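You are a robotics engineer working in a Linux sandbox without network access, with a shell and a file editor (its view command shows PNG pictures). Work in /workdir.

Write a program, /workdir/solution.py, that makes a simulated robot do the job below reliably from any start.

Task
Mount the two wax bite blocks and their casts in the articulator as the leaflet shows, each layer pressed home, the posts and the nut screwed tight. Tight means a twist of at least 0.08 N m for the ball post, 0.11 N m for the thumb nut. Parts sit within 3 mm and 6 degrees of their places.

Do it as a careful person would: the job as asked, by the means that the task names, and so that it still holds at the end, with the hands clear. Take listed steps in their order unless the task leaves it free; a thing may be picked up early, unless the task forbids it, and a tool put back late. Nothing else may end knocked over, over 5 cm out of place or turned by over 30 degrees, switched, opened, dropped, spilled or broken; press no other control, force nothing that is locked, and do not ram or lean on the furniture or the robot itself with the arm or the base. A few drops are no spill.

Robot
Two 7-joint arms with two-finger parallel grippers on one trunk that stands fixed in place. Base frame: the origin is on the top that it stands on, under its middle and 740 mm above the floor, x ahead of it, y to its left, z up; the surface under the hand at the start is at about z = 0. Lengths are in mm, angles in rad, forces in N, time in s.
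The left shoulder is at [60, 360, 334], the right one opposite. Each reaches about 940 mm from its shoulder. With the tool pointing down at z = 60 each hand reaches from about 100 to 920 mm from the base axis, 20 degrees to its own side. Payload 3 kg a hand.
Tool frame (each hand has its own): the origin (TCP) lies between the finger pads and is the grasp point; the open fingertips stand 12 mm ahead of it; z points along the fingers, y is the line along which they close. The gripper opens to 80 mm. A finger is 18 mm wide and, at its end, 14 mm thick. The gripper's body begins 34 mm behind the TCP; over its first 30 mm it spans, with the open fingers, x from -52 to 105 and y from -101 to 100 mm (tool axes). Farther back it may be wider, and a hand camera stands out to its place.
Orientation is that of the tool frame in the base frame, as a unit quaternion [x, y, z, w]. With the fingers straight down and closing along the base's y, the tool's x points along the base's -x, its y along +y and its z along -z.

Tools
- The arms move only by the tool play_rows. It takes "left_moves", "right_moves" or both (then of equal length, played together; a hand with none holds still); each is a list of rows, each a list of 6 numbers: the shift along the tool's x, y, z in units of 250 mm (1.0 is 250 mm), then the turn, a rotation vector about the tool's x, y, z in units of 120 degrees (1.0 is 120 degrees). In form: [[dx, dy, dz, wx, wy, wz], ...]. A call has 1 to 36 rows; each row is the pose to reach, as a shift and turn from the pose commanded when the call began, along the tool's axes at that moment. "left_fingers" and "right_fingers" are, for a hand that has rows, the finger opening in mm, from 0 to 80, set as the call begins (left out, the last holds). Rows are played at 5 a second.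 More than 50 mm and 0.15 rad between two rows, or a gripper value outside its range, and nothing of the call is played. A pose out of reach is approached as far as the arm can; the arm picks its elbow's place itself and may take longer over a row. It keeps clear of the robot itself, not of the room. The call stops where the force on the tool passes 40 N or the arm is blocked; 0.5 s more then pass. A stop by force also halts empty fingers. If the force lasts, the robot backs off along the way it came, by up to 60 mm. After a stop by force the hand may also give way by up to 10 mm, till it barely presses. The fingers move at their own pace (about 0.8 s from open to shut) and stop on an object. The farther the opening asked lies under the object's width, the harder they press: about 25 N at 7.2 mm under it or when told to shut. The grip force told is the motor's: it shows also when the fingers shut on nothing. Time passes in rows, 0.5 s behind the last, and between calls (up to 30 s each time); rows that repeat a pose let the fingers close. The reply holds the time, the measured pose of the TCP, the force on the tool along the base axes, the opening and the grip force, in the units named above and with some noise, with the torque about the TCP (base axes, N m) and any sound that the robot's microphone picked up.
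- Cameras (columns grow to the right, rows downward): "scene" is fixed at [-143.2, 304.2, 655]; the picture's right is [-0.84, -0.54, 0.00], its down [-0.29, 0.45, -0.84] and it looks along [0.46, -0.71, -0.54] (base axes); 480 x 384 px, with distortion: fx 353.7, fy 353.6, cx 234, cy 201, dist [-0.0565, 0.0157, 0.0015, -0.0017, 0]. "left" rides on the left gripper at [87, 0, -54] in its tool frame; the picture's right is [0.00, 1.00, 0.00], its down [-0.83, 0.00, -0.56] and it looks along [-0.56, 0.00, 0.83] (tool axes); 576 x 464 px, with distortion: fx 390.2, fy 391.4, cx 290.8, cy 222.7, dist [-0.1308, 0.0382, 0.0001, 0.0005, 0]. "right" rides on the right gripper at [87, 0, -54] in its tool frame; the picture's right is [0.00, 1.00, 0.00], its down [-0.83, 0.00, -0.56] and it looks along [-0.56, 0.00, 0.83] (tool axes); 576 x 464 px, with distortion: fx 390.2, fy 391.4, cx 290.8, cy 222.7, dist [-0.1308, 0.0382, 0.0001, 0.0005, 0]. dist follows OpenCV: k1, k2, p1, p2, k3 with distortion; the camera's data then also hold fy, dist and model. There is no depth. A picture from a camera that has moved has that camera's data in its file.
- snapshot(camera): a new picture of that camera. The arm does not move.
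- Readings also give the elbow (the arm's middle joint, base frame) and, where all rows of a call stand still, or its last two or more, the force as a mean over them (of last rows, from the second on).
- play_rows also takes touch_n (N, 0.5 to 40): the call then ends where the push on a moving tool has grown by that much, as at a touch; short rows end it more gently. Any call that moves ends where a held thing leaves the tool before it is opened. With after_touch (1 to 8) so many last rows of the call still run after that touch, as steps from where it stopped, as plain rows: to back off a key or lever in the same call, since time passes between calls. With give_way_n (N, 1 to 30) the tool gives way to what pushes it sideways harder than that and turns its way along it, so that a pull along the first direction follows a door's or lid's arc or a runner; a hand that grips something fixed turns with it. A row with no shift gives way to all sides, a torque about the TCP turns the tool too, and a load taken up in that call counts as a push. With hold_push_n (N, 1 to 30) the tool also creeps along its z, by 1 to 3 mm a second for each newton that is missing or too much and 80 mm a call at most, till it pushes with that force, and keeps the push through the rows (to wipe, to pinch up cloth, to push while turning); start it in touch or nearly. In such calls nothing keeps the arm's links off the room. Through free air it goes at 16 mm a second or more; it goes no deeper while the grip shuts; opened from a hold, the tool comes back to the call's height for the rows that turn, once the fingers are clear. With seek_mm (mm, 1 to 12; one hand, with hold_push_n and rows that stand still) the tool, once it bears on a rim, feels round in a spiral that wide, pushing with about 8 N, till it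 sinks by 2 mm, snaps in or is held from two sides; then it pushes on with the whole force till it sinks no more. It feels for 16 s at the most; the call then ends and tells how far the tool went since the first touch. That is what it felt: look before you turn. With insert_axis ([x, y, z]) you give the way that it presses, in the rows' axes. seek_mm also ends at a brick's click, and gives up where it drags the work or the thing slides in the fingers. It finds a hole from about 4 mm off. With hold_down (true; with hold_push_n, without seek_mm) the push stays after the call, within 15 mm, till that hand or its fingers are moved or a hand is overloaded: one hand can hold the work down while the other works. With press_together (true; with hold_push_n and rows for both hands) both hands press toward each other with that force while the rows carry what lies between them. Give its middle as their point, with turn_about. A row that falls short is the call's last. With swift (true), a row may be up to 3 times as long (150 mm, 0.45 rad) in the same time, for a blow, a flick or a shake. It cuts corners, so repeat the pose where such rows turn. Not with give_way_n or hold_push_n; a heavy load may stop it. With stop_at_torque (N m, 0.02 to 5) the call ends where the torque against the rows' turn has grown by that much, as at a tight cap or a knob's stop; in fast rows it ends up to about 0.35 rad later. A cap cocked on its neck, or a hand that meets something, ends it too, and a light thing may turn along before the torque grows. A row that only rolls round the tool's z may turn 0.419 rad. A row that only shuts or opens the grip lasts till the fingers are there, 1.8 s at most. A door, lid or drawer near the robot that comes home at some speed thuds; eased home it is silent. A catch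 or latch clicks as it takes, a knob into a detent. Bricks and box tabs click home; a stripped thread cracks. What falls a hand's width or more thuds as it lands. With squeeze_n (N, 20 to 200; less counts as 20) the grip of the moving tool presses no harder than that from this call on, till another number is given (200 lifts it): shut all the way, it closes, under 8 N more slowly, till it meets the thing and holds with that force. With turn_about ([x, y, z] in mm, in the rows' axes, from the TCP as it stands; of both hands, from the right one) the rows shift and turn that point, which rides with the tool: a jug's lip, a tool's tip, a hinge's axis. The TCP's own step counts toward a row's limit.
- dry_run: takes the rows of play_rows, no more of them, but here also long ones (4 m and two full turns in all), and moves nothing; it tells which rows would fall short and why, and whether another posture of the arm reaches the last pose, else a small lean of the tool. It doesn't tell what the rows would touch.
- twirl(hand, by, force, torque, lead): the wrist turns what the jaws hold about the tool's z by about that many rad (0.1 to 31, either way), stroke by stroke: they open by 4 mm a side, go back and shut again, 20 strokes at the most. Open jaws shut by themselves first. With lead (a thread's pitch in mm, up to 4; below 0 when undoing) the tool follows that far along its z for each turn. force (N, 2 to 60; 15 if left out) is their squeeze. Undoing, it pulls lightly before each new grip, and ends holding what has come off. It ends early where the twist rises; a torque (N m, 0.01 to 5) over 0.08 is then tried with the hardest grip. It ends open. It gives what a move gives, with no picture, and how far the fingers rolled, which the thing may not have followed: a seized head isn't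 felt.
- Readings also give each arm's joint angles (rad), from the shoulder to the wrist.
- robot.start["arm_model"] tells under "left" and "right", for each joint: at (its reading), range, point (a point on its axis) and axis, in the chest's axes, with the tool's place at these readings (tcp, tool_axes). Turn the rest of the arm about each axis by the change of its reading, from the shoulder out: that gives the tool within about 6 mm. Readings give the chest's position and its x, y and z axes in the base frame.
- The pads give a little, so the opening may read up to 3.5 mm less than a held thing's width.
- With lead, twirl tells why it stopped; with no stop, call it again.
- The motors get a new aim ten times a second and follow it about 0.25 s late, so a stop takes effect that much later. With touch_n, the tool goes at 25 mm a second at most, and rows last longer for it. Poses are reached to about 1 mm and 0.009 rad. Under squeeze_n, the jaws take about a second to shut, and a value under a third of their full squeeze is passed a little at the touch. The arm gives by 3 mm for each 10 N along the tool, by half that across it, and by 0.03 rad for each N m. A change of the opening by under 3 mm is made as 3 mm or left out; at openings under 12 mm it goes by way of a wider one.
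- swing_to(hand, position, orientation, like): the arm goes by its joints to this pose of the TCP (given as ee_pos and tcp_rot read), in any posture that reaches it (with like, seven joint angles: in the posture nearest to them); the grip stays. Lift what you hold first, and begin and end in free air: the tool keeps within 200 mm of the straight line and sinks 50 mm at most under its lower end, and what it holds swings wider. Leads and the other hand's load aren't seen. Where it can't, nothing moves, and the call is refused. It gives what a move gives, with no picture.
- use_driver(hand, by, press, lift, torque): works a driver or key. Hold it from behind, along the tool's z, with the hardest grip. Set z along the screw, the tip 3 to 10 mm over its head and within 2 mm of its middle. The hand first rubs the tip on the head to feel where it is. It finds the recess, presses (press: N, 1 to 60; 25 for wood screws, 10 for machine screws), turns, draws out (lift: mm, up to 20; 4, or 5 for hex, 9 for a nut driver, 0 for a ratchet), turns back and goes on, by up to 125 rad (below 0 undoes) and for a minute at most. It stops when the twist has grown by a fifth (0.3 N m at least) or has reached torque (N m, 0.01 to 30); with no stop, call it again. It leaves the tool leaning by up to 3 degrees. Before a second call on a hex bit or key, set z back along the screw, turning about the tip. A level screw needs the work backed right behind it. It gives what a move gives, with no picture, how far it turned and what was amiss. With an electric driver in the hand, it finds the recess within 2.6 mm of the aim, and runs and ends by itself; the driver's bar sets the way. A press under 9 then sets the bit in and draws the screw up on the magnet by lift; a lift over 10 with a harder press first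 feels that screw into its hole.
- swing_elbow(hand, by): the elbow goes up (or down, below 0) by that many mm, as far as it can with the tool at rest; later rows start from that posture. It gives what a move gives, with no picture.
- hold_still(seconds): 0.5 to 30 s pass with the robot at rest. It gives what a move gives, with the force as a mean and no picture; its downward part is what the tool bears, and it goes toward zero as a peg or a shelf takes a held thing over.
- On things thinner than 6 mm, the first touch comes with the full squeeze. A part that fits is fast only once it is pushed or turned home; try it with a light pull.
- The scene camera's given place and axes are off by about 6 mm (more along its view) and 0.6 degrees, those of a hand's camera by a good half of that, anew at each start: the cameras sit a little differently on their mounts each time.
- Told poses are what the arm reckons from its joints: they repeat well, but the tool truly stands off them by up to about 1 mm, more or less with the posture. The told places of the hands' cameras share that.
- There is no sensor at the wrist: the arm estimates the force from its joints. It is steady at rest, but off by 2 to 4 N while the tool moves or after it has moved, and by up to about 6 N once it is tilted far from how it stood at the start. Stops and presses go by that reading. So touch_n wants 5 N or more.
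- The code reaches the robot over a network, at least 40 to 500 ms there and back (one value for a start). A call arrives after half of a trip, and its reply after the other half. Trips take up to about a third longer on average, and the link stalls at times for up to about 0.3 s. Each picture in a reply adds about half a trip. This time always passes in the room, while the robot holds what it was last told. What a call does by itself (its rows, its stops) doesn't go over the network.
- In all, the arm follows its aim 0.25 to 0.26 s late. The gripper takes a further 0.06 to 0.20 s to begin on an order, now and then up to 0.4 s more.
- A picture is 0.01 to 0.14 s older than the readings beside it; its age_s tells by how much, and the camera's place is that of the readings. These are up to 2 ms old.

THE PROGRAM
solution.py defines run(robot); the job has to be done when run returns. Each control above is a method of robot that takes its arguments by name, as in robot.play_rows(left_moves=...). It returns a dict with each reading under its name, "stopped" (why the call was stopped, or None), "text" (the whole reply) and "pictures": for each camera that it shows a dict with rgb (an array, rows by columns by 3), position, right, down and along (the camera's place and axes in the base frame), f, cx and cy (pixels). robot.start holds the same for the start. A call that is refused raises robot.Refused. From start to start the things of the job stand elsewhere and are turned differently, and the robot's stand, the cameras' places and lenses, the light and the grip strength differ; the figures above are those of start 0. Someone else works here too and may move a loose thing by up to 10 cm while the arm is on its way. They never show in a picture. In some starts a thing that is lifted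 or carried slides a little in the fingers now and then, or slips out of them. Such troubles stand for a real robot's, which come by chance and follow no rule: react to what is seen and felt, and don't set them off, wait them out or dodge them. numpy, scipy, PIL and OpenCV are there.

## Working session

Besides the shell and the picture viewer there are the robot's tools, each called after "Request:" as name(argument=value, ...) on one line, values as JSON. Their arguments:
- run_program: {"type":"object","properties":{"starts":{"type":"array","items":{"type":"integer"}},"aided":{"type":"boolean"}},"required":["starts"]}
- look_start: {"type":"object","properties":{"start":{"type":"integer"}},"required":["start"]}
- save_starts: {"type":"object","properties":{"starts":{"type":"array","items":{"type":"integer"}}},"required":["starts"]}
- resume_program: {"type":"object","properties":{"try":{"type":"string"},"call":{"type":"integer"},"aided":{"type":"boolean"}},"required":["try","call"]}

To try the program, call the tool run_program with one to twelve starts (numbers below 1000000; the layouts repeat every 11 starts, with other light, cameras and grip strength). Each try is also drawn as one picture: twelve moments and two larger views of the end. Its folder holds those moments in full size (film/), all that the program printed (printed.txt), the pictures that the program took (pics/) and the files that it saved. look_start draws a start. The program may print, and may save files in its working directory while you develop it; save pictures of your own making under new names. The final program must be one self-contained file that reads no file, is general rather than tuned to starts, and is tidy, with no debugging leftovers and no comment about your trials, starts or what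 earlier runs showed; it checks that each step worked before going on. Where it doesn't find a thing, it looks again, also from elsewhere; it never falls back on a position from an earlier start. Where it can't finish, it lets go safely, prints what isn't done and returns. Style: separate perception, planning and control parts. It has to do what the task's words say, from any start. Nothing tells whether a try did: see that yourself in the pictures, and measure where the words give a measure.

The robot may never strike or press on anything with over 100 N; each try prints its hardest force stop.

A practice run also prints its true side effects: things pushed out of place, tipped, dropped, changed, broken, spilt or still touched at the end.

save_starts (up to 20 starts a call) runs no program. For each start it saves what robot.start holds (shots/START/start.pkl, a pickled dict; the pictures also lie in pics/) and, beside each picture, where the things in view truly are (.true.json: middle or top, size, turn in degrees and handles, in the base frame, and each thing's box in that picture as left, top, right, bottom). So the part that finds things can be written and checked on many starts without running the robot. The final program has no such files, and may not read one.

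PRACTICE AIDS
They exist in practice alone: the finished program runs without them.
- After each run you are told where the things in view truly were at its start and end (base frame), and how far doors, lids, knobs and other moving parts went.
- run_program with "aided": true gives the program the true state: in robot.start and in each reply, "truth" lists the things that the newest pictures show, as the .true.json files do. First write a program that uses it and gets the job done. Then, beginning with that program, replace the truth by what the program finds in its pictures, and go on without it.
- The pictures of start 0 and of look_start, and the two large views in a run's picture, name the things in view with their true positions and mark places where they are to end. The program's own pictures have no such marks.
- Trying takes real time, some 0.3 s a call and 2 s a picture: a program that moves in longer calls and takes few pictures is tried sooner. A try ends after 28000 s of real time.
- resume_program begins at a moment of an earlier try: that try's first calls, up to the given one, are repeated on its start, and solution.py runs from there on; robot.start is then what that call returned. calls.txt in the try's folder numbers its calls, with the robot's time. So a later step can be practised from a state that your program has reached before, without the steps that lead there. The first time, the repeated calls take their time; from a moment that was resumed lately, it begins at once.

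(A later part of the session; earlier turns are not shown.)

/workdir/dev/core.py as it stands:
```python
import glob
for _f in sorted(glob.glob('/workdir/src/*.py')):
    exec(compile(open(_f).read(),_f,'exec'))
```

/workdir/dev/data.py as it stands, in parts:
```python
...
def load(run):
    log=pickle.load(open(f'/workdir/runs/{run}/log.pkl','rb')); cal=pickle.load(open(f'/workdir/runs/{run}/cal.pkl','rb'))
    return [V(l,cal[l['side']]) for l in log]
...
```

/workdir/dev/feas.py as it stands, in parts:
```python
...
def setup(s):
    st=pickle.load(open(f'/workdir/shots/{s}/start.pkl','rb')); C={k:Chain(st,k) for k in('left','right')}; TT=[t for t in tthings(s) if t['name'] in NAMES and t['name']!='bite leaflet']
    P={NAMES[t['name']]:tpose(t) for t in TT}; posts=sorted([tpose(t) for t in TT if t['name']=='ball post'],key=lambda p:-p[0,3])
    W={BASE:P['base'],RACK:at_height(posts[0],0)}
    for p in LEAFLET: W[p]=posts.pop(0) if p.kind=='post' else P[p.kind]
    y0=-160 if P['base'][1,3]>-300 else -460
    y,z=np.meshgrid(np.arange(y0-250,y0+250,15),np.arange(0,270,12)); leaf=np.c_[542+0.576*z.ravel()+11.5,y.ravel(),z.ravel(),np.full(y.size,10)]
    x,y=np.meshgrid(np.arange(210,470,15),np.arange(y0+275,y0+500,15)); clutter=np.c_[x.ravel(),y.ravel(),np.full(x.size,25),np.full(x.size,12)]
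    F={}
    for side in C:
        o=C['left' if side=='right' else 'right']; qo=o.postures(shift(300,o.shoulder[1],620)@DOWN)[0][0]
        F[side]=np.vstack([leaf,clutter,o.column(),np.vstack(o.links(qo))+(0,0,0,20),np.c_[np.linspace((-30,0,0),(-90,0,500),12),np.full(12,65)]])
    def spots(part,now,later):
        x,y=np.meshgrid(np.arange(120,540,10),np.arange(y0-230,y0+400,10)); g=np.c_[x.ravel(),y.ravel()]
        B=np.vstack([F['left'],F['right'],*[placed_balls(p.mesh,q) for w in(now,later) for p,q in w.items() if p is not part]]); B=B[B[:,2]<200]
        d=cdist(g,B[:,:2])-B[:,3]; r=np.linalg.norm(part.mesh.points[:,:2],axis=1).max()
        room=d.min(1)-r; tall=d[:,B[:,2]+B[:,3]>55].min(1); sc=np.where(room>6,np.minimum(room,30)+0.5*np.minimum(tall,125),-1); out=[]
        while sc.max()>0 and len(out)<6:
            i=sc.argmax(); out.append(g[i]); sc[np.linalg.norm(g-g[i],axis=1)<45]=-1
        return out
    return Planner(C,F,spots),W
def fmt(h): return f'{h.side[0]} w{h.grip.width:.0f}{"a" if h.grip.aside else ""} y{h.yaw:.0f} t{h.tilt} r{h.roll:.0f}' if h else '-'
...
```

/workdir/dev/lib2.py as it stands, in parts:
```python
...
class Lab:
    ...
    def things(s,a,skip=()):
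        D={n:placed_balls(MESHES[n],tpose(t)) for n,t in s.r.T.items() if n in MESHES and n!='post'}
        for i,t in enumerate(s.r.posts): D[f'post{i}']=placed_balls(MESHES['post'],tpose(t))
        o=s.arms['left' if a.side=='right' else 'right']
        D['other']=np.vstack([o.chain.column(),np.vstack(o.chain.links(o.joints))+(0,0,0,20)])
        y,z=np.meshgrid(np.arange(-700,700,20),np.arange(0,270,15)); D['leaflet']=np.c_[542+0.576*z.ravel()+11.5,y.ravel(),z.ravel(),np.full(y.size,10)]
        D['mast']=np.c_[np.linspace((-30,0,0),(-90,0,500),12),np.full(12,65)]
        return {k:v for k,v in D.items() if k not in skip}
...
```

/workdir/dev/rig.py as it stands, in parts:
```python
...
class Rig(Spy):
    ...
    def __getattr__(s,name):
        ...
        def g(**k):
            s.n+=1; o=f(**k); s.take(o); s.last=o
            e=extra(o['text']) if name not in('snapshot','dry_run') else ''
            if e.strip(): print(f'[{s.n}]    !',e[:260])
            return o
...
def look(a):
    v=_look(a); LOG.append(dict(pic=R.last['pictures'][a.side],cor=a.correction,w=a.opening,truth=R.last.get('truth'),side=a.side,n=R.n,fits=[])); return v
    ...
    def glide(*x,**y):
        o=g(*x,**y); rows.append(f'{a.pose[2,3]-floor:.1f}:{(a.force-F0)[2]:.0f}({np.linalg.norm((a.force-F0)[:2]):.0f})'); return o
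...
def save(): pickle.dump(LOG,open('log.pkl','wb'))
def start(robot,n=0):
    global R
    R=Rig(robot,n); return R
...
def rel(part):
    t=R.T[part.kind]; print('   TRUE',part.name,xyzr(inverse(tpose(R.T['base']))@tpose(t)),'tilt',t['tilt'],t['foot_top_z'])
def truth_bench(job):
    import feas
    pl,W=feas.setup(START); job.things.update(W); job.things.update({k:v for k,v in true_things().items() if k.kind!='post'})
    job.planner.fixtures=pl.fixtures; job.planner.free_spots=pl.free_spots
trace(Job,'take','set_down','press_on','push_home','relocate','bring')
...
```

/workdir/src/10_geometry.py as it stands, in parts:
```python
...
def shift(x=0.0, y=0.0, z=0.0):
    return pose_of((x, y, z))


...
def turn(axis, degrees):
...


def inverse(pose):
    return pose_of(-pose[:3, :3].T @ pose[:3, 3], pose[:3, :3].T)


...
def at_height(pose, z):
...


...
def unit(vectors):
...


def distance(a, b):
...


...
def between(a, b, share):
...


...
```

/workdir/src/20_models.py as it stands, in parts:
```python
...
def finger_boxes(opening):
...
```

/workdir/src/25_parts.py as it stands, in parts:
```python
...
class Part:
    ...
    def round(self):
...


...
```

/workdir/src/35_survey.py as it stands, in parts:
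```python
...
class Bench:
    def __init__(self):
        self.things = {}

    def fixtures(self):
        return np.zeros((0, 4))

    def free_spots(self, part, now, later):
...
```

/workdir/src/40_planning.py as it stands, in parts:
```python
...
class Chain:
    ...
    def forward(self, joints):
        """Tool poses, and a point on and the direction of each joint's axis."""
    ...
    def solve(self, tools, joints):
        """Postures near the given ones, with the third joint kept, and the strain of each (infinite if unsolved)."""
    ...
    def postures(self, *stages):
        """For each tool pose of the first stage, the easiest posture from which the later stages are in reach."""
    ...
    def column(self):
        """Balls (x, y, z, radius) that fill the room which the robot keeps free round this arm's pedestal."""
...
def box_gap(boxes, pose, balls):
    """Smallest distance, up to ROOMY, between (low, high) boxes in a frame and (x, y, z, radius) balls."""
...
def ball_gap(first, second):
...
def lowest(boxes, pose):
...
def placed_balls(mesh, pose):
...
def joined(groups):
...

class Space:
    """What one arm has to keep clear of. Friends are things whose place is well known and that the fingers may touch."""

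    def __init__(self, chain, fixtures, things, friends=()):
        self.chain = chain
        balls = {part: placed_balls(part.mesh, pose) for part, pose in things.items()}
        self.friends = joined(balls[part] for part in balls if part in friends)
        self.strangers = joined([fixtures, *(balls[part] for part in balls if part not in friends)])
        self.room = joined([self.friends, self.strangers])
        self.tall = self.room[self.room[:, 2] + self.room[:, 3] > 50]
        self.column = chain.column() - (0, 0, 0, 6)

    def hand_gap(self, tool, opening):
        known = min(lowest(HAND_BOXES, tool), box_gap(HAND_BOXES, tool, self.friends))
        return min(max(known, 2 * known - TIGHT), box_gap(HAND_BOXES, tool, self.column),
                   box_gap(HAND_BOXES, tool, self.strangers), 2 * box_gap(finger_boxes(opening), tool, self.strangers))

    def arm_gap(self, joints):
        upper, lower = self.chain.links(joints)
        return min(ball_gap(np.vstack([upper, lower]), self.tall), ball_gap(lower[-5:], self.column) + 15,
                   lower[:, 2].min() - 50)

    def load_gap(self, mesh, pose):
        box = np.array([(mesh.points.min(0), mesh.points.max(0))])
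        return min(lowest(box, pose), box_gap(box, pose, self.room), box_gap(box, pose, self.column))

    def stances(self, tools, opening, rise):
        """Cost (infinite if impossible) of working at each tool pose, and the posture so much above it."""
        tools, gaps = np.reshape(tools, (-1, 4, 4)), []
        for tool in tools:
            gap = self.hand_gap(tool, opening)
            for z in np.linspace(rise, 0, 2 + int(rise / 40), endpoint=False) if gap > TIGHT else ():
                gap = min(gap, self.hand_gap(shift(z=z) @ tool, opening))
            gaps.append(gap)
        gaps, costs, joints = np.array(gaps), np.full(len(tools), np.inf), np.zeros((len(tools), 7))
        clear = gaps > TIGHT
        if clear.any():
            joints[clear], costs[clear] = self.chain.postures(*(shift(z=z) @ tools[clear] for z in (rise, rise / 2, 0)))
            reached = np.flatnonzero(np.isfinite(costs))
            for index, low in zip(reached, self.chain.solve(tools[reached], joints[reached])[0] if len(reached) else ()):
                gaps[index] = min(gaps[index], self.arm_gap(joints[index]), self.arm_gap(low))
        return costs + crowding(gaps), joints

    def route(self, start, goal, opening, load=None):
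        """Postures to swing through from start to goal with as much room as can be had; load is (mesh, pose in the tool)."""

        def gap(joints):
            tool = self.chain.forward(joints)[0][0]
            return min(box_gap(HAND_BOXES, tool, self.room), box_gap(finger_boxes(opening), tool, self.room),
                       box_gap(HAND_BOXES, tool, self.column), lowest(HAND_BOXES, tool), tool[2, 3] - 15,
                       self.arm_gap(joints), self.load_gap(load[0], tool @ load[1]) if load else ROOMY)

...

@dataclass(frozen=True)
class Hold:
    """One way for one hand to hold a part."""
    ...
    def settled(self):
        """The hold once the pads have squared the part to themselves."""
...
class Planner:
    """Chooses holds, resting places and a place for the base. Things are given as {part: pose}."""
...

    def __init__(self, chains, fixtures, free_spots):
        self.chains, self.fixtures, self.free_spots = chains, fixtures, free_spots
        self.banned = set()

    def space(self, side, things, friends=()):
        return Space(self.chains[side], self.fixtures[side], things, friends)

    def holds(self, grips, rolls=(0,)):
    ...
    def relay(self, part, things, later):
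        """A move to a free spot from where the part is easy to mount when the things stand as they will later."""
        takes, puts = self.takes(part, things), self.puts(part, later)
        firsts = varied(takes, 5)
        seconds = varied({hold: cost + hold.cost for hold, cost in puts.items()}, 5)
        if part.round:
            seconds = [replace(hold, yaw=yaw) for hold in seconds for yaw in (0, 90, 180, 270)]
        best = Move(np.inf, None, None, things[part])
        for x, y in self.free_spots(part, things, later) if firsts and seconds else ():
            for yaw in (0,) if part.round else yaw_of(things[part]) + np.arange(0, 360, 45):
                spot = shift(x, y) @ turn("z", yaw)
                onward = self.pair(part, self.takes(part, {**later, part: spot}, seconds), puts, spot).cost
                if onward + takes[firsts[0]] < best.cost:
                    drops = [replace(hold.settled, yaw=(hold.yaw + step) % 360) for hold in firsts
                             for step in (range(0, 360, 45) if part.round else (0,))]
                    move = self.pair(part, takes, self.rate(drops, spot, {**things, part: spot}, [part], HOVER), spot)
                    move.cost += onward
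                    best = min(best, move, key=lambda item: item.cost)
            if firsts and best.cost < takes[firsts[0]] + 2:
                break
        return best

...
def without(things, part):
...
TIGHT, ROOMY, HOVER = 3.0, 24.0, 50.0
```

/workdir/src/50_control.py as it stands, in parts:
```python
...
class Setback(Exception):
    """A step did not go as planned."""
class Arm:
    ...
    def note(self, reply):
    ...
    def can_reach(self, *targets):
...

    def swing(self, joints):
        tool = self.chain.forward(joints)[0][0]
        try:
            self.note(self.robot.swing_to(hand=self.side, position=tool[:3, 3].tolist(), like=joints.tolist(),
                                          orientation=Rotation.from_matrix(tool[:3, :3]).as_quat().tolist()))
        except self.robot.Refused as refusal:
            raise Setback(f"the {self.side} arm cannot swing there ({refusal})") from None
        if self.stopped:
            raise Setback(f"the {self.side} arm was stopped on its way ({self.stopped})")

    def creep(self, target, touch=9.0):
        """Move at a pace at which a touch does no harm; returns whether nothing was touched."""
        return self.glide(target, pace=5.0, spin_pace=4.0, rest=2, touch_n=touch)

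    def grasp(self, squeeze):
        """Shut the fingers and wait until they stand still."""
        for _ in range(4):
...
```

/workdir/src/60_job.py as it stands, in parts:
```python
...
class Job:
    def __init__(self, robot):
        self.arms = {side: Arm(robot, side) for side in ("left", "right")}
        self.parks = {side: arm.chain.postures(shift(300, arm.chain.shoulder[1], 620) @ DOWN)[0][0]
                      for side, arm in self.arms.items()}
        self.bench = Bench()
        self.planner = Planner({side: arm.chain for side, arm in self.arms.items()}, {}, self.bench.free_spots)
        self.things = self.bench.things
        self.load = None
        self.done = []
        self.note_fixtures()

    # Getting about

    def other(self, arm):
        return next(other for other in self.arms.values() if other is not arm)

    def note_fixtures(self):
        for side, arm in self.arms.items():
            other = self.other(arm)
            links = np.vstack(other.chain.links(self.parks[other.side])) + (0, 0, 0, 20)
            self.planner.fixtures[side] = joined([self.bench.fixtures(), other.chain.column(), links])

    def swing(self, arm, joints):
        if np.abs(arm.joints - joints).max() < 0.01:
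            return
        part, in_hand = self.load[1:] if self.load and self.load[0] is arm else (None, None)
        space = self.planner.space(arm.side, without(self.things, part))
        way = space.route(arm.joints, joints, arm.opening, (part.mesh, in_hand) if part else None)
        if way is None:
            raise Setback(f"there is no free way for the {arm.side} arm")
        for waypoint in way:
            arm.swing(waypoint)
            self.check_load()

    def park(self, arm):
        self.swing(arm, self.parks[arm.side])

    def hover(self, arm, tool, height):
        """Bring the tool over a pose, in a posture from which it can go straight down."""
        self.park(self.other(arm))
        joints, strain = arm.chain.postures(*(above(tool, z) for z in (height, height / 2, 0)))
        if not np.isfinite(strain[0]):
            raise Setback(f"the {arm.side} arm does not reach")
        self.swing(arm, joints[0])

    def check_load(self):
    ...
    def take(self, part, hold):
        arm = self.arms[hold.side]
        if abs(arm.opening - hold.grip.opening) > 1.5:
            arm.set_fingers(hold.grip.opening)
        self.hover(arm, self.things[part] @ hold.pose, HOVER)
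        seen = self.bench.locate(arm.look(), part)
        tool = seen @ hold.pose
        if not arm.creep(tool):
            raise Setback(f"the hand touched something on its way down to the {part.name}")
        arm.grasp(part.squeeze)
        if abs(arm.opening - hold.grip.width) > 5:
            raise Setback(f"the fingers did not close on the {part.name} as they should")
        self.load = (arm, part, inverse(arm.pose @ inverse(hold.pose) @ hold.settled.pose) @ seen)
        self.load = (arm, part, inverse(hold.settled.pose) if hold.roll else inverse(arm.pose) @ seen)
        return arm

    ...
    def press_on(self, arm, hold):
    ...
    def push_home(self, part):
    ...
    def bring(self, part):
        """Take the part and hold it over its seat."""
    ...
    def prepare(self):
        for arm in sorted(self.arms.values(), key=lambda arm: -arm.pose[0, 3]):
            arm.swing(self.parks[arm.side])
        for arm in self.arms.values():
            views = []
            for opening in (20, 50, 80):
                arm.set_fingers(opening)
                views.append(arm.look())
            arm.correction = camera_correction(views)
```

```bash
cd /workdir; python3 - <<'EOF'
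s=open('src/40_planning.py').read()
a=s.index("class Space:"); b=s.index("    def stances(")
s=s[:a]+'''class Space:
    """What one arm has to keep clear of. Friends are things whose place is well known and that the fingers may touch."""

    def __init__(self, chain, partner, fixtures, things, friends=()):
        self.chain = chain
        balls = {part: placed_balls(part.mesh, pose) for part, pose in things.items()}
        self.friends = joined(balls[part] for part in balls if part in friends)
        self.strangers = joined([fixtures, *(balls[part] for part in balls if part not in friends)])
        self.room = joined([self.friends, self.strangers])
        self.column = chain.column() - (0, 0, 0, 6)
        self.body = joined([self.column, partner])
        self.tall = joined([self.room[self.room[:, 2] + self.room[:, 3] > 50], partner])

    def hand_gap(self, tool, opening):
        known = min(lowest(HAND_BOXES, tool), box_gap(HAND_BOXES, tool, self.friends), box_gap(HAND_BOXES, tool, self.body))
        return min(max(known, 2 * known - TIGHT), box_gap(HAND_BOXES, tool, self.strangers),
                   2 * box_gap(finger_boxes(opening), tool, self.strangers))

    def arm_gap(self, joints):
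        upper, lower = self.chain.links(joints)
        return min(ball_gap(np.vstack([upper, lower]), self.tall), ball_gap(lower[-5:], self.column) + 15,
                   lower[:, 2].min() - 50)

    def way_gap(self, joints, opening, load):
        """The room round arm, hand and load; load is None or (mesh, its pose in the tool)."""
        tool = self.chain.forward(joints)[0][0]
        shapes = [(np.vstack([HAND_BOXES, finger_boxes(opening)]), tool)]
        if load:
            shapes.append((np.array([(load[0].points.min(0), load[0].points.max(0))]), tool @ load[1]))
        return min(self.arm_gap(joints) + 8, *(min(lowest(*shape), box_gap(*shape, self.room), box_gap(*shape, self.body) + 16)
                                               for shape in shapes))

'''+s[b:]
a=s.index("    def route("); b=s.index("@dataclass(frozen=True)\nclass Hold")
s=s[:a]+'''    def way_up(self, joints, height, opening, load):
        """A posture with the tool at this height or above that is reached in a straight line, or None."""
        tool = self.chain.forward(joints)[0][0]
        if tool[2, 3] > height - 10:
            return joints
        outward = np.r_[unit(tool[:2, 3] - self.chain.shoulder[:2]), 0]
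        sideways, least = np.cross((0, 0, 1), outward), min(self.way_gap(joints, opening, load) - 2, 10)
        for out, side in ((0, 0), (30, 0), (-30, 0), (0, 30), (0, -30), (60, 0), (-60, 0), (120, 0), (-120, 0)):
            top = shift(*out * outward + side * sideways) @ at_height(tool, height)
            tools = [between(tool, top, share) for share in np.linspace(0, 1, int(distance(tool, top) / 15) + 2)[1:]]
            found, strain = self.chain.solve(tools, np.tile(joints, (len(tools), 1)))
            if np.isfinite(strain).all() and all(self.way_gap(posture, opening, load) > least for posture in found):
                return found[-1]
        return None

    def route(self, start, goal, opening, load=None):
        """Two postures: rise from the start to the first, swing to the second and sink to the goal. None if there is no way."""
        best, room = None, 12.0
        for height in (0, 110, 150, 200, 260, 330, 420):
            ends = [self.way_up(joints, height, opening, load) for joints in (start, goal)]
            if ends[0] is not None and ends[1] is not None:
                steps = np.linspace(*ends, int(np.abs(ends[1] - ends[0]).max() / 0.04) + 3)
                gap = min(self.way_gap(joints, opening, load) for joints in steps)
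                if gap > room:
                    best, room = ends, gap
            if room > ROOMY - 3:
                break
        return best


'''+s[b:]
s=s.replace('''    def __init__(self, chains, fixtures, free_spots):
        self.chains, self.fixtures, self.free_spots = chains, fixtures, free_spots
        self.banned = set()

    def space(self, side, things, friends=()):
        return Space(self.chains[side], self.fixtures[side], things, friends)
''','''    def __init__(self, chains, bench):
        self.chains, self.bench, self.banned = chains, bench, set()
        self.parks = {side: chain.postures(shift(300, chain.shoulder[1], 620) @ DOWN)[0][0] for side, chain in chains.items()}

    def space(self, side, things, friends=()):
        """The space of one arm while the other is parked."""
        other = next(name for name in self.chains if name != side)
        links = np.vstack(self.chains[other].links(self.parks[other])) + (0, 0, 0, 20)
        return Space(self.chains[side], joined([self.chains[other].column(), links]), self.bench.fixtures, things, friends)
''').replace("self.free_spots(part","self.bench.free_spots(part")
open('src/40_planning.py','w').write(s)

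s=open('src/60_job.py').read()
a=s.index("        self.parks = "); b=s.index("    def hover(")
s=s[:a]+'''        self.bench = Bench()
        self.planner = Planner({side: arm.chain for side, arm in self.arms.items()}, self.bench)
        self.things = self.bench.things
        self.load = None
        self.done = []

    # Getting about

    def other(self, arm):
        return next(other for other in self.arms.values() if other is not arm)

    def swing(self, arm, joints):
        if np.abs(arm.joints - joints).max() < 0.05:
            return
        part, in_hand = self.load[1:] if self.load and self.load[0] is arm else (None, None)
        space = self.planner.space(arm.side, without(self.things, part))
        way = space.route(arm.joints, joints, arm.opening, (part.mesh, in_hand) if part else None)
        if way is None:
            raise Setback(f"there is no free way for the {arm.side} arm")
        risen, _, goal = arm.chain.forward([*way, joints])[0]
        if distance(arm.pose, risen) > 5 and not arm.glide(risen, pace=15):
            raise Setback(f"the {arm.side} hand was stopped as it rose")
        arm.swing(way[1])
        if distance(arm.pose, goal) > 5 and not (arm.glide(goal, pace=15) if space.way_gap(joints, arm.opening, None) > 15
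                                                 else arm.creep(goal)):
            raise Setback(f"the {arm.side} hand was stopped as it sank")
        self.check_load()

    def park(self, arm):
        self.swing(arm, self.planner.parks[arm.side])

'''+s[b:]
s=s.replace("arm.swing(self.parks[arm.side])","arm.swing(self.planner.parks[arm.side])")
s=s.replace("        self.load = (arm, part, inverse(arm.pose @ inverse(hold.pose) @ hold.settled.pose) @ seen)\n","")
open('src/60_job.py','w').write(s)

s=open('src/35_survey.py').read()
s=s.replace('''        self.things = {}

    def fixtures(self):
        return np.zeros((0, 4))
''','''        self.things = {}
        self.fixtures = np.zeros((0, 4))
''')
open('src/35_survey.py','w').write(s)

s=open('dev/feas.py').read()
a=s.index("    F={}"); b=s.index("    def spots")
s=s[:a]+"    F=np.vstack([leaf,clutter,np.c_[np.linspace((-30,0,0),(-90,0,500),12),np.full(12,65)]])\n"+s[b:]
s=s.replace("F['left'],F['right'],","F,C['left'].column(),C['right'].column(),").replace("    return Planner(C,F,spots),W","    b=Bench(); b.fixtures=F; b.free_spots=spots\n    return Planner(C,b),W")
open('dev/feas.py','w').write(s)
s=open('dev/rig.py').read()
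s=s.replace("job.planner.fixtures=pl.fixtures; job.planner.free_spots=pl.free_spots","job.bench.fixtures=pl.bench.fixtures; job.bench.free_spots=pl.bench.free_spots")
s+='''
def restore(job,run,done):
    for k,c in pickle.load(open(f'/workdir/runs/{run}/cal.pkl','rb')).items(): job.arms[k].correction=c
    R.snapshot(camera='scene'); truth_bench(job)
    for p in LEAFLET[:done]: job.things[p]=job.things[BASE]@p.seat
'''
open('dev/rig.py','w').write(s)
EOF
cat > solution.py <<'EOF'
import sys; sys.path.insert(0,'/workdir/dev')
import rig
from rig import *
def run(robot):
    R=rig.start(robot,91); job=Job(R); restore(job,'020_start3',3)
    try:
        for part in LEAFLET[3:6]:
            arm,hold=job.bring(part)
            home=job.press_on(arm,hold); v=arm.look(); rel(part)
            if not home: job.push_home(part); v=arm.look(); rel(part)
            job.things[part]=job.things[BASE]@part.seat
        arm,hold=job.bring(LEAFLET[6]); pickle.dump((hold.side,hold.yaw,hold.tilt,job.load[2],{k.name:v for k,v in job.things.items()}),open('state.pkl','wb'))
    finally: rig.save()
EOF
sed -n 88,94p runs/020_start3/calls.txt
```

```text
88 156.4 s play_rows
89 157.6 s play_rows
90 159.4 s play_rows
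91 162.5 s play_rows
92 162.7 s snapshot
93 166.5 s play_rows
94 167.2 s snapshot
```

Request:
resume_program(try="020_start3", call=91, aided=true)

```text
start 3: the program crashed; ended at 169 s after 4 calls; force stops 0; side effects: none; picture: runs/021_start3/film.png
truly, at the start (base frame, mm): articulator base middle [302.0, -163.0, 12.0], turned -96.0 degrees; articulator top arm middle [475.0, -162.0, 9.0], turned 0.0 degrees; incisal pin middle [346.0, -383.0, 69.0], turned -81.0 degrees; white-topped mounting plate middle [158.0, -108.0, 13.0], turned -81.0 degrees; horseshoe master cast middle [320.0, -16.0, 14.0], turned -98.0 degrees; horseshoe bite block middle [461.0, -2.0, 10.0], turned -78.0 degrees; palate bite block middle [212.0, -298.0, 10.0], turned -100.0 degrees; keyed master cast middle [343.0, -299.0, 13.0], turned -88.0 degrees; blue-topped mounting plate middle [477.0, -305.0, 19.0], turned -71.0 degrees; ball post middle [241.0, -399.0, 64.0], turned 99.0 degrees; ball post middle [295.0, -390.0, 64.0], turned 99.0 degrees; incisal table middle [138.0, 9.0, 7.0], turned 115.0 degrees; thumb nut middle [430.0, 64.0, 8.0], turned 90.0 degrees; post holder middle [295.0, -390.0, 17.0], turned -81.0 degrees; bite leaflet middle [642.0, -160.0, 133.0], turned -90.0 degrees; orange towel middle [251.0, -583.0, 18.0], its own corners [[272.0, -569.0, 3.0], [321.0, -685.0, 12.0], [185.0, -613.0, 6.0], [235.0, -440.0, 3.0]], 34% lying open
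truly, at the end (base frame, mm): articulator base middle [301.0, -163.0, 12.0], turned -96.0 degrees; articulator top arm middle [475.0, -162.0, 9.0], turned 0.0 degrees; incisal pin middle [346.0, -383.0, 69.0], turned -81.0 degrees; white-topped mounting plate middle [306.0, -163.0, 26.0], turned -96.0 degrees; horseshoe master cast middle [305.0, -163.0, 47.0], turned -96.0 degrees; horseshoe bite block middle [300.0, -163.0, 64.0], turned -96.0 degrees; palate bite block middle [212.0, -298.0, 10.0], turned -100.0 degrees; keyed master cast middle [343.0, -299.0, 13.0], turned -88.0 degrees; blue-topped mounting plate middle [477.0, -305.0, 19.0], turned -71.0 degrees; ball post middle [241.0, -399.0, 64.0], turned 99.0 degrees; ball post middle [295.0, -390.0, 64.0], turned 99.0 degrees; incisal table middle [138.0, 9.0, 7.0], turned 115.0 degrees; post holder middle [295.0, -390.0, 17.0], turned -81.0 degrees; bite leaflet middle [642.0, -160.0, 133.0], turned -90.0 degrees; blue stone cast middle [244.0, 130.0, 11.0], turned -95.0 degrees; orange towel middle [251.0, -583.0, 18.0], its own corners [[272.0, -569.0, 3.0], [321.0, -685.0, 12.0], [185.0, -613.0, 6.0], [235.0, -440.0, 3.0]], 34% lying open
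[92] bring palate bite block
[92] for_mounting palate bite block . -> <3.8 l w62 y270 t0 r0 > l w62 y270 t0 r0 @[ 298.6 -162.7   74.5] -96> 1s
[92] take palate bite block l w62 y270 t0 r0
Traceback (most recent call last):
  File "solution.py", line 8, in run
    arm,hold=job.bring(part)
             ~~~~~~~~~^^^^^^
  File "/workdir/dev/rig.py", line 23, in g
    t=time.process_time(); o=f(self,*a,**k)
                             ~^^^^^^^^^^^^^
  File "/workdir/src/60_job.py", line 154, in bring
    arm = self.take(part, move.take)
  File "/workdir/dev/rig.py", line 23, in g
    t=time.process_time(); o=f(self,*a,**k)
                             ~^^^^^^^^^^^^^
  File "/workdir/src/60_job.py", line 64, in take
    self.hover(arm, self.things[part] @ hold.pose, HOVER)
    ~~~~~~~~~~^^^^^^^^^^^^^^^^^^^^^^^^^^^^^^^^^^^^^^^^^^^
  File "/workdir/src/60_job.py", line 51, in hover
    self.swing(arm, joints[0])
    ~~~~~~~~~~^^^^^^^^^^^^^^^^
  File "/workdir/src/60_job.py", line 36, in swing
    arm.swing(way[1])
    ~~~~~~~~~^^^^^^^^
  File "/workdir/src/50_control.py", line 77, in swing
    raise Setback(f"the {self.side} arm cannot swing there ({refusal})") from None
core.Setback: the left arm cannot swing there (it found no way there; nothing moved)
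```

```bash
cd /workdir; cp solution.py /tmp/next.py; cat > solution.py <<'EOF'
import sys; sys.path.insert(0,'/workdir/dev')
import rig
from rig import *
def run(robot):
    R=rig.start(robot,91); job=Job(R); restore(job,'020_start3',3); a=job.arms['left']; sp=job.planner.space('left',job.things)
    for yaw,z in((0,200),(90,200),(150,160),(0,300),(180,260)):
        def T(r): return shift(60+r*np.cos(0.6),-360+r*np.sin(0.6),z)@turn('z',yaw+35)@DOWN
        job.swing(a,a.chain.postures(T(290))[0][0]); out=[]
        for r in range(270,100,-12):
            q=a.chain.solve(T(r),a.joints)[0][0]; U,Lo=a.chain.links(q); g=(round(min(box_gap(HAND_BOXES,T(r),sp.body-(0,0,0,-30))+30,99)),round(ball_gap(np.vstack([U,Lo]),sp.body)))
            dry=a.can_reach(T(r))
            try: a.swing(q); ok=1
            except Setback: ok=0
            if not ok or r<190: out.append((r,g,ok,int(dry)))
            if not dry: break
        print(yaw,z,out); a.glide(T(290))
EOF
```

```text
(no output)
```

Request:
resume_program(try="020_start3", call=91, aided=true)

```text
start 3: the program ran to its end; ended at 256 s after 117 calls; force stops 0; side effects: none; picture: runs/022_start3/film.png
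truly, at the start (base frame, mm): articulator base middle [302.0, -163.0, 12.0], turned -96.0 degrees; articulator top arm middle [475.0, -162.0, 9.0], turned 0.0 degrees; incisal pin middle [346.0, -383.0, 69.0], turned -81.0 degrees; white-topped mounting plate middle [158.0, -108.0, 13.0], turned -81.0 degrees; horseshoe master cast middle [320.0, -16.0, 14.0], turned -98.0 degrees; horseshoe bite block middle [461.0, -2.0, 10.0], turned -78.0 degrees; palate bite block middle [212.0, -298.0, 10.0], turned -100.0 degrees; keyed master cast middle [343.0, -299.0, 13.0], turned -88.0 degrees; blue-topped mounting plate middle [477.0, -305.0, 19.0], turned -71.0 degrees; ball post middle [241.0, -399.0, 64.0], turned 99.0 degrees; ball post middle [295.0, -390.0, 64.0], turned 99.0 degrees; incisal table middle [138.0, 9.0, 7.0], turned 115.0 degrees; thumb nut middle [430.0, 64.0, 8.0], turned 90.0 degrees; post holder middle [295.0, -390.0, 17.0], turned -81.0 degrees; bite leaflet middle [642.0, -160.0, 133.0], turned -90.0 degrees; orange towel middle [251.0, -583.0, 18.0], its own corners [[272.0, -569.0, 3.0], [321.0, -685.0, 12.0], [185.0, -613.0, 6.0], [235.0, -440.0, 3.0]], 34% lying open
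truly, at the end (base frame, mm): articulator base middle [301.0, -163.0, 12.0], turned -96.0 degrees; articulator top arm middle [475.0, -162.0, 9.0], turned 0.0 degrees; incisal pin middle [346.0, -383.0, 69.0], turned -81.0 degrees; white-topped mounting plate middle [306.0, -163.0, 26.0], turned -96.0 degrees; horseshoe master cast middle [305.0, -163.0, 47.0], turned -96.0 degrees; horseshoe bite block middle [300.0, -163.0, 64.0], turned -96.0 degrees; palate bite block middle [212.0, -298.0, 10.0], turned -100.0 degrees; keyed master cast middle [343.0, -299.0, 13.0], turned -88.0 degrees; blue-topped mounting plate middle [477.0, -305.0, 19.0], turned -71.0 degrees; ball post middle [241.0, -399.0, 64.0], turned 99.0 degrees; ball post middle [295.0, -390.0, 64.0], turned 99.0 degrees; incisal table middle [138.0, 9.0, 7.0], turned 115.0 degrees; post holder middle [295.0, -390.0, 17.0], turned -81.0 degrees; bite leaflet middle [642.0, -160.0, 133.0], turned -90.0 degrees; waxed lower denture middle [340.0, 130.0, 11.0], turned -84.0 degrees; blue stone cast middle [244.0, 130.0, 11.0], turned -95.0 degrees
0 200 [(186, (-24, -150), 1, 1), (174, (-36, -150), 0, 1), (162, (-48, -150), 0, 0)]
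90 200 [(186, (-20, -150), 1, 1), (174, (-29, -150), 0, 1), (162, (-38, -150), 0, 0)]
150 160 [(186, (30, -150), 0, 1), (174, (19, -150), 0, 1), (162, (9, -150), 0, 1), (150, (-2, -150), 0, 1), (138, (-14, -150), 0, 1), (126, (-26, -150), 0, 0)]
0 300 [(186, (-25, -150), 0, 0)]
180 260 [(186, (25, -150), 1, 1), (174, (13, -150), 1, 1), (162, (2, -150), 1, 1), (150, (-9, -150), 1, 1), (138, (-20, -150), 0, 0)]
```

```bash
cd /workdir; python3 - <<'EOF'
s=open('src/50_control.py').read()
a=s.index("    def swing("); b=s.index("    def creep(")
s=s[:a]+'''    def swing(self, joints):
        """Go by the joints; where the robot refuses that, lead the tool along the same way."""
        tools = self.chain.forward(np.linspace(self.joints, joints, 9)[1:])[0]
        try:
            self.note(self.robot.swing_to(hand=self.side, position=tools[-1, :3, 3].tolist(), like=joints.tolist(),
                                          orientation=Rotation.from_matrix(tools[-1, :3, :3]).as_quat().tolist()))
        except self.robot.Refused:
            if not self.can_reach(*tools):
                raise Setback(f"the {self.side} arm cannot get there") from None
            for pair in tools.reshape(-1, 2, 4, 4):
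                if not self.glide(*pair):
                    break
        if self.stopped or distance(self.pose, tools[-1]) > 10:
            raise Setback(f"the {self.side} arm was stopped on its way")

'''+s[b:]
open('src/50_control.py','w').write(s)
s=open('dev/rig.py').read()
s=s.replace("            s.n+=1; o=f(**k); s.take(o); s.last=o\n","""            s.n+=1
            try: o=f(**k)
            except s.Refused as e: print(f'[{s.n}]    ! refused {name}:',e); raise
            s.take(o); s.last=o
            if name=='dry_run' and 'fall short' in o['text']: print(f'[{s.n}]    ! dry',o['text'][:250])
""")
open('dev/rig.py','w').write(s)
EOF
cp /tmp/next.py solution.py
```

```text
(no output)
```

Request:
resume_program(try="020_start3", call=91, aided=true)

```text
start 3: the program ran to its end; ended at 341 s after 96 calls; force stops 0; side effects: ar post1 is still touched; picture: runs/023_start3/film.png
truly, at the start (base frame, mm): articulator base middle [302.0, -163.0, 12.0], turned -96.0 degrees; articulator top arm middle [475.0, -162.0, 9.0], turned 0.0 degrees; incisal pin middle [346.0, -383.0, 69.0], turned -81.0 degrees; white-topped mounting plate middle [158.0, -108.0, 13.0], turned -81.0 degrees; horseshoe master cast middle [320.0, -16.0, 14.0], turned -98.0 degrees; horseshoe bite block middle [461.0, -2.0, 10.0], turned -78.0 degrees; palate bite block middle [212.0, -298.0, 10.0], turned -100.0 degrees; keyed master cast middle [343.0, -299.0, 13.0], turned -88.0 degrees; blue-topped mounting plate middle [477.0, -305.0, 19.0], turned -71.0 degrees; ball post middle [241.0, -399.0, 64.0], turned 99.0 degrees; ball post middle [295.0, -390.0, 64.0], turned 99.0 degrees; incisal table middle [138.0, 9.0, 7.0], turned 115.0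 degrees; thumb nut middle [430.0, 64.0, 8.0], turned 90.0 degrees; post holder middle [295.0, -390.0, 17.0], turned -81.0 degrees; bite leaflet middle [642.0, -160.0, 133.0], turned -90.0 degrees; orange towel middle [251.0, -583.0, 18.0], its own corners [[272.0, -569.0, 3.0], [321.0, -685.0, 12.0], [185.0, -613.0, 6.0], [235.0, -440.0, 3.0]], 34% lying open
truly, at the end (base frame, mm): articulator base middle [301.0, -163.0, 12.0], turned -96.0 degrees; incisal pin middle [346.0, -383.0, 69.0], turned -81.0 degrees; white-topped mounting plate middle [306.0, -163.0, 26.0], turned -96.0 degrees; horseshoe master cast middle [305.0, -163.0, 47.0], turned -96.0 degrees; horseshoe bite block middle [300.0, -162.0, 64.0], turned -96.0 degrees; palate bite block middle [300.0, -162.0, 84.0], turned -97.0 degrees; keyed master cast middle [305.0, -163.0, 100.0], turned -96.0 degrees; blue-topped mounting plate middle [306.0, -163.0, 127.0], turned -96.0 degrees; ball post middle [241.0, -399.0, 64.0], turned 99.0 degrees; ball post middle [364.0, -220.0, 111.0], turned 114.0 degrees; incisal table middle [138.0, 9.0, 7.0], turned 115.0 degrees; post holder middle [295.0, -390.0, 17.0], turned -81.0 degrees; bite leaflet middle [642.0, -160.0, 133.0], turned -90.0 degrees; waxed lower denture middle [340.0, 130.0, 11.0], turned -84.0 degrees; blue stone cast middle [244.0, 130.0, 11.0], turned -95.0 degrees; orange towel middle [251.0, -583.0, 18.0], its own corners [[272.0, -569.0, 3.0], [321.0, -685.0, 12.0], [185.0, -613.0, 6.0], [235.0, -440.0, 3.0]], 34% lying open
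270 t0 r0 @[ 298.6 -162.7   74.5] -96> 1s
[92] take palate bite block l w62 y270 t0 r0
[95]    ! refused swing_to: it found no way there; nothing moved
      fit locate s=0.63 n=418 d=[ 0.4  0.3  1.2  0.  -0.   0.3] sd=[0.1 0.1 0.2 0.1 0.1 0.1]
[105]    grasp w=60.9 f=17.9
[108] press_on left l w62 y270 t0 r0
      fit measure_held s=0.51 n=518 d=[ 1.  -0.2 -0.7 -0.7 -0.5 -1. ] sd=[0.1 0.  0.1 0.1 0.1 0.2]
      fit locate_articulator s=0.67 n=1394 d=[-0.1 -0.  -0.6  0.   0.   0.2] sd=[0.1 0.1 0.1 0.1 0.1 0.1]
[117]    ! heard: snap
[117]    press over floor 7.6:1(1) 6.8:1(1) 5.8:2(1) 5.4:2(1)
   TRUE palate bite block [ 0.1 -8.  74.   0.   0.  -1. ] tilt 0 [74.0, 95.0]
[121] bring keyed cast
[121] for_mounting keyed cast . -> <3.0 l w68 y305 t0 r0 > l w68 y305 t0 r0 @[ 305.9 -163.4   87.4] -96> 1s
[121] take keyed cast l w68 y305 t0 r0
      fit locate s=0.86 n=358 d=[-0.1 -0.2 -0.   0.1  0.   0.5] sd=[0.1 0.1 0.1 0.1 0.1 0.1]
[128]    grasp w=67.3 f=31.6
[131] press_on left l w68 y305 t0 r0
      fit measure_held s=0.84 n=452 d=[ 0.7 -0.8 -0.2 -0.1  0.1  0.1] sd=[0.1 0.  0.1 0.1 0.1 0.1]
      fit locate_articulator s=0.63 n=1309 d=[-0.1  0.4  0.9  0.1  0.1 -0. ] sd=[0.1 0.1 0.2 0.1 0.1 0.1]
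[142]    ! heard: snap
[142]    press over floor 7.3:0(0) 6.0:-0(1) 5.1:-0(1) 4.0:0(1) 3.7:2(1) 2.8:4(1)
   TRUE keyed cast [-0.4 -0.  87.   0.   0.   0. ] tilt 0 [87.0, 113.0]
[146] bring blue-topped plate
[146] for_mounting blue-topped plate . -> <1.0 l w70 y270 t18 r0 > l w70 y270 t18 r0 @[ 306.  -163.6  109.8] -96> 2s
[146] take blue-topped plate l w70 y270 t18 r0
      fit locate s=0.85 n=386 d=[ 0.1  0.2  0.2  0.1 -0.  -0.5] sd=[0.1 0.1 0.1 0.1 0.1 0.2]
[152]    grasp w=69.7 f=30.8
[154] press_on left l w70 y270 t18 r0
      fit measure_held s=0.84 n=477 d=[ 0.5 -0.1 -0.1  0.   0.5  0.1] sd=[0.1 0.  0.1 0.1 0.1 0.2]
      fit locate_articulator s=0.73 n=701 d=[-0.3  0.2 -0.2  0.  -0.1 -0.1] sd=[0.1 0.1 0.2 0.1 0.1 0.1]
[171]    ! heard: snap
[171]    press over floor 7.7:1(1) 6.6:1(1) 5.8:3(2) 4.6:2(2) 4.5:4(4) 3.4:5(2) 3.3:7(0) 3.3:9(1) 3.2:12(2) 3.1:16(4) 3.0:17(1) 2.1:17(2)
   TRUE blue-topped plate [ -0.5  -0.  108.    0.    0.    0. ] tilt 0 [108.0, 146.0]
[175] bring first ball post
[175] for_mounting first ball post . -> <0.6 l w18 y60 t0 r0 > l w18 y270 t0 r0 @[ 365.  -219.5   13.3] -96> 3s
[175] take first ball post l w18 y60 t0 r0
      fit locate s=0.79 n=136 d=[-0.3 -0.6  0.1 -0.2  0.1  0. ] sd=[0.2 0.3 0.3 0.3 0.2 0. ]
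[183]    grasp w=17.3 f=30.8
```

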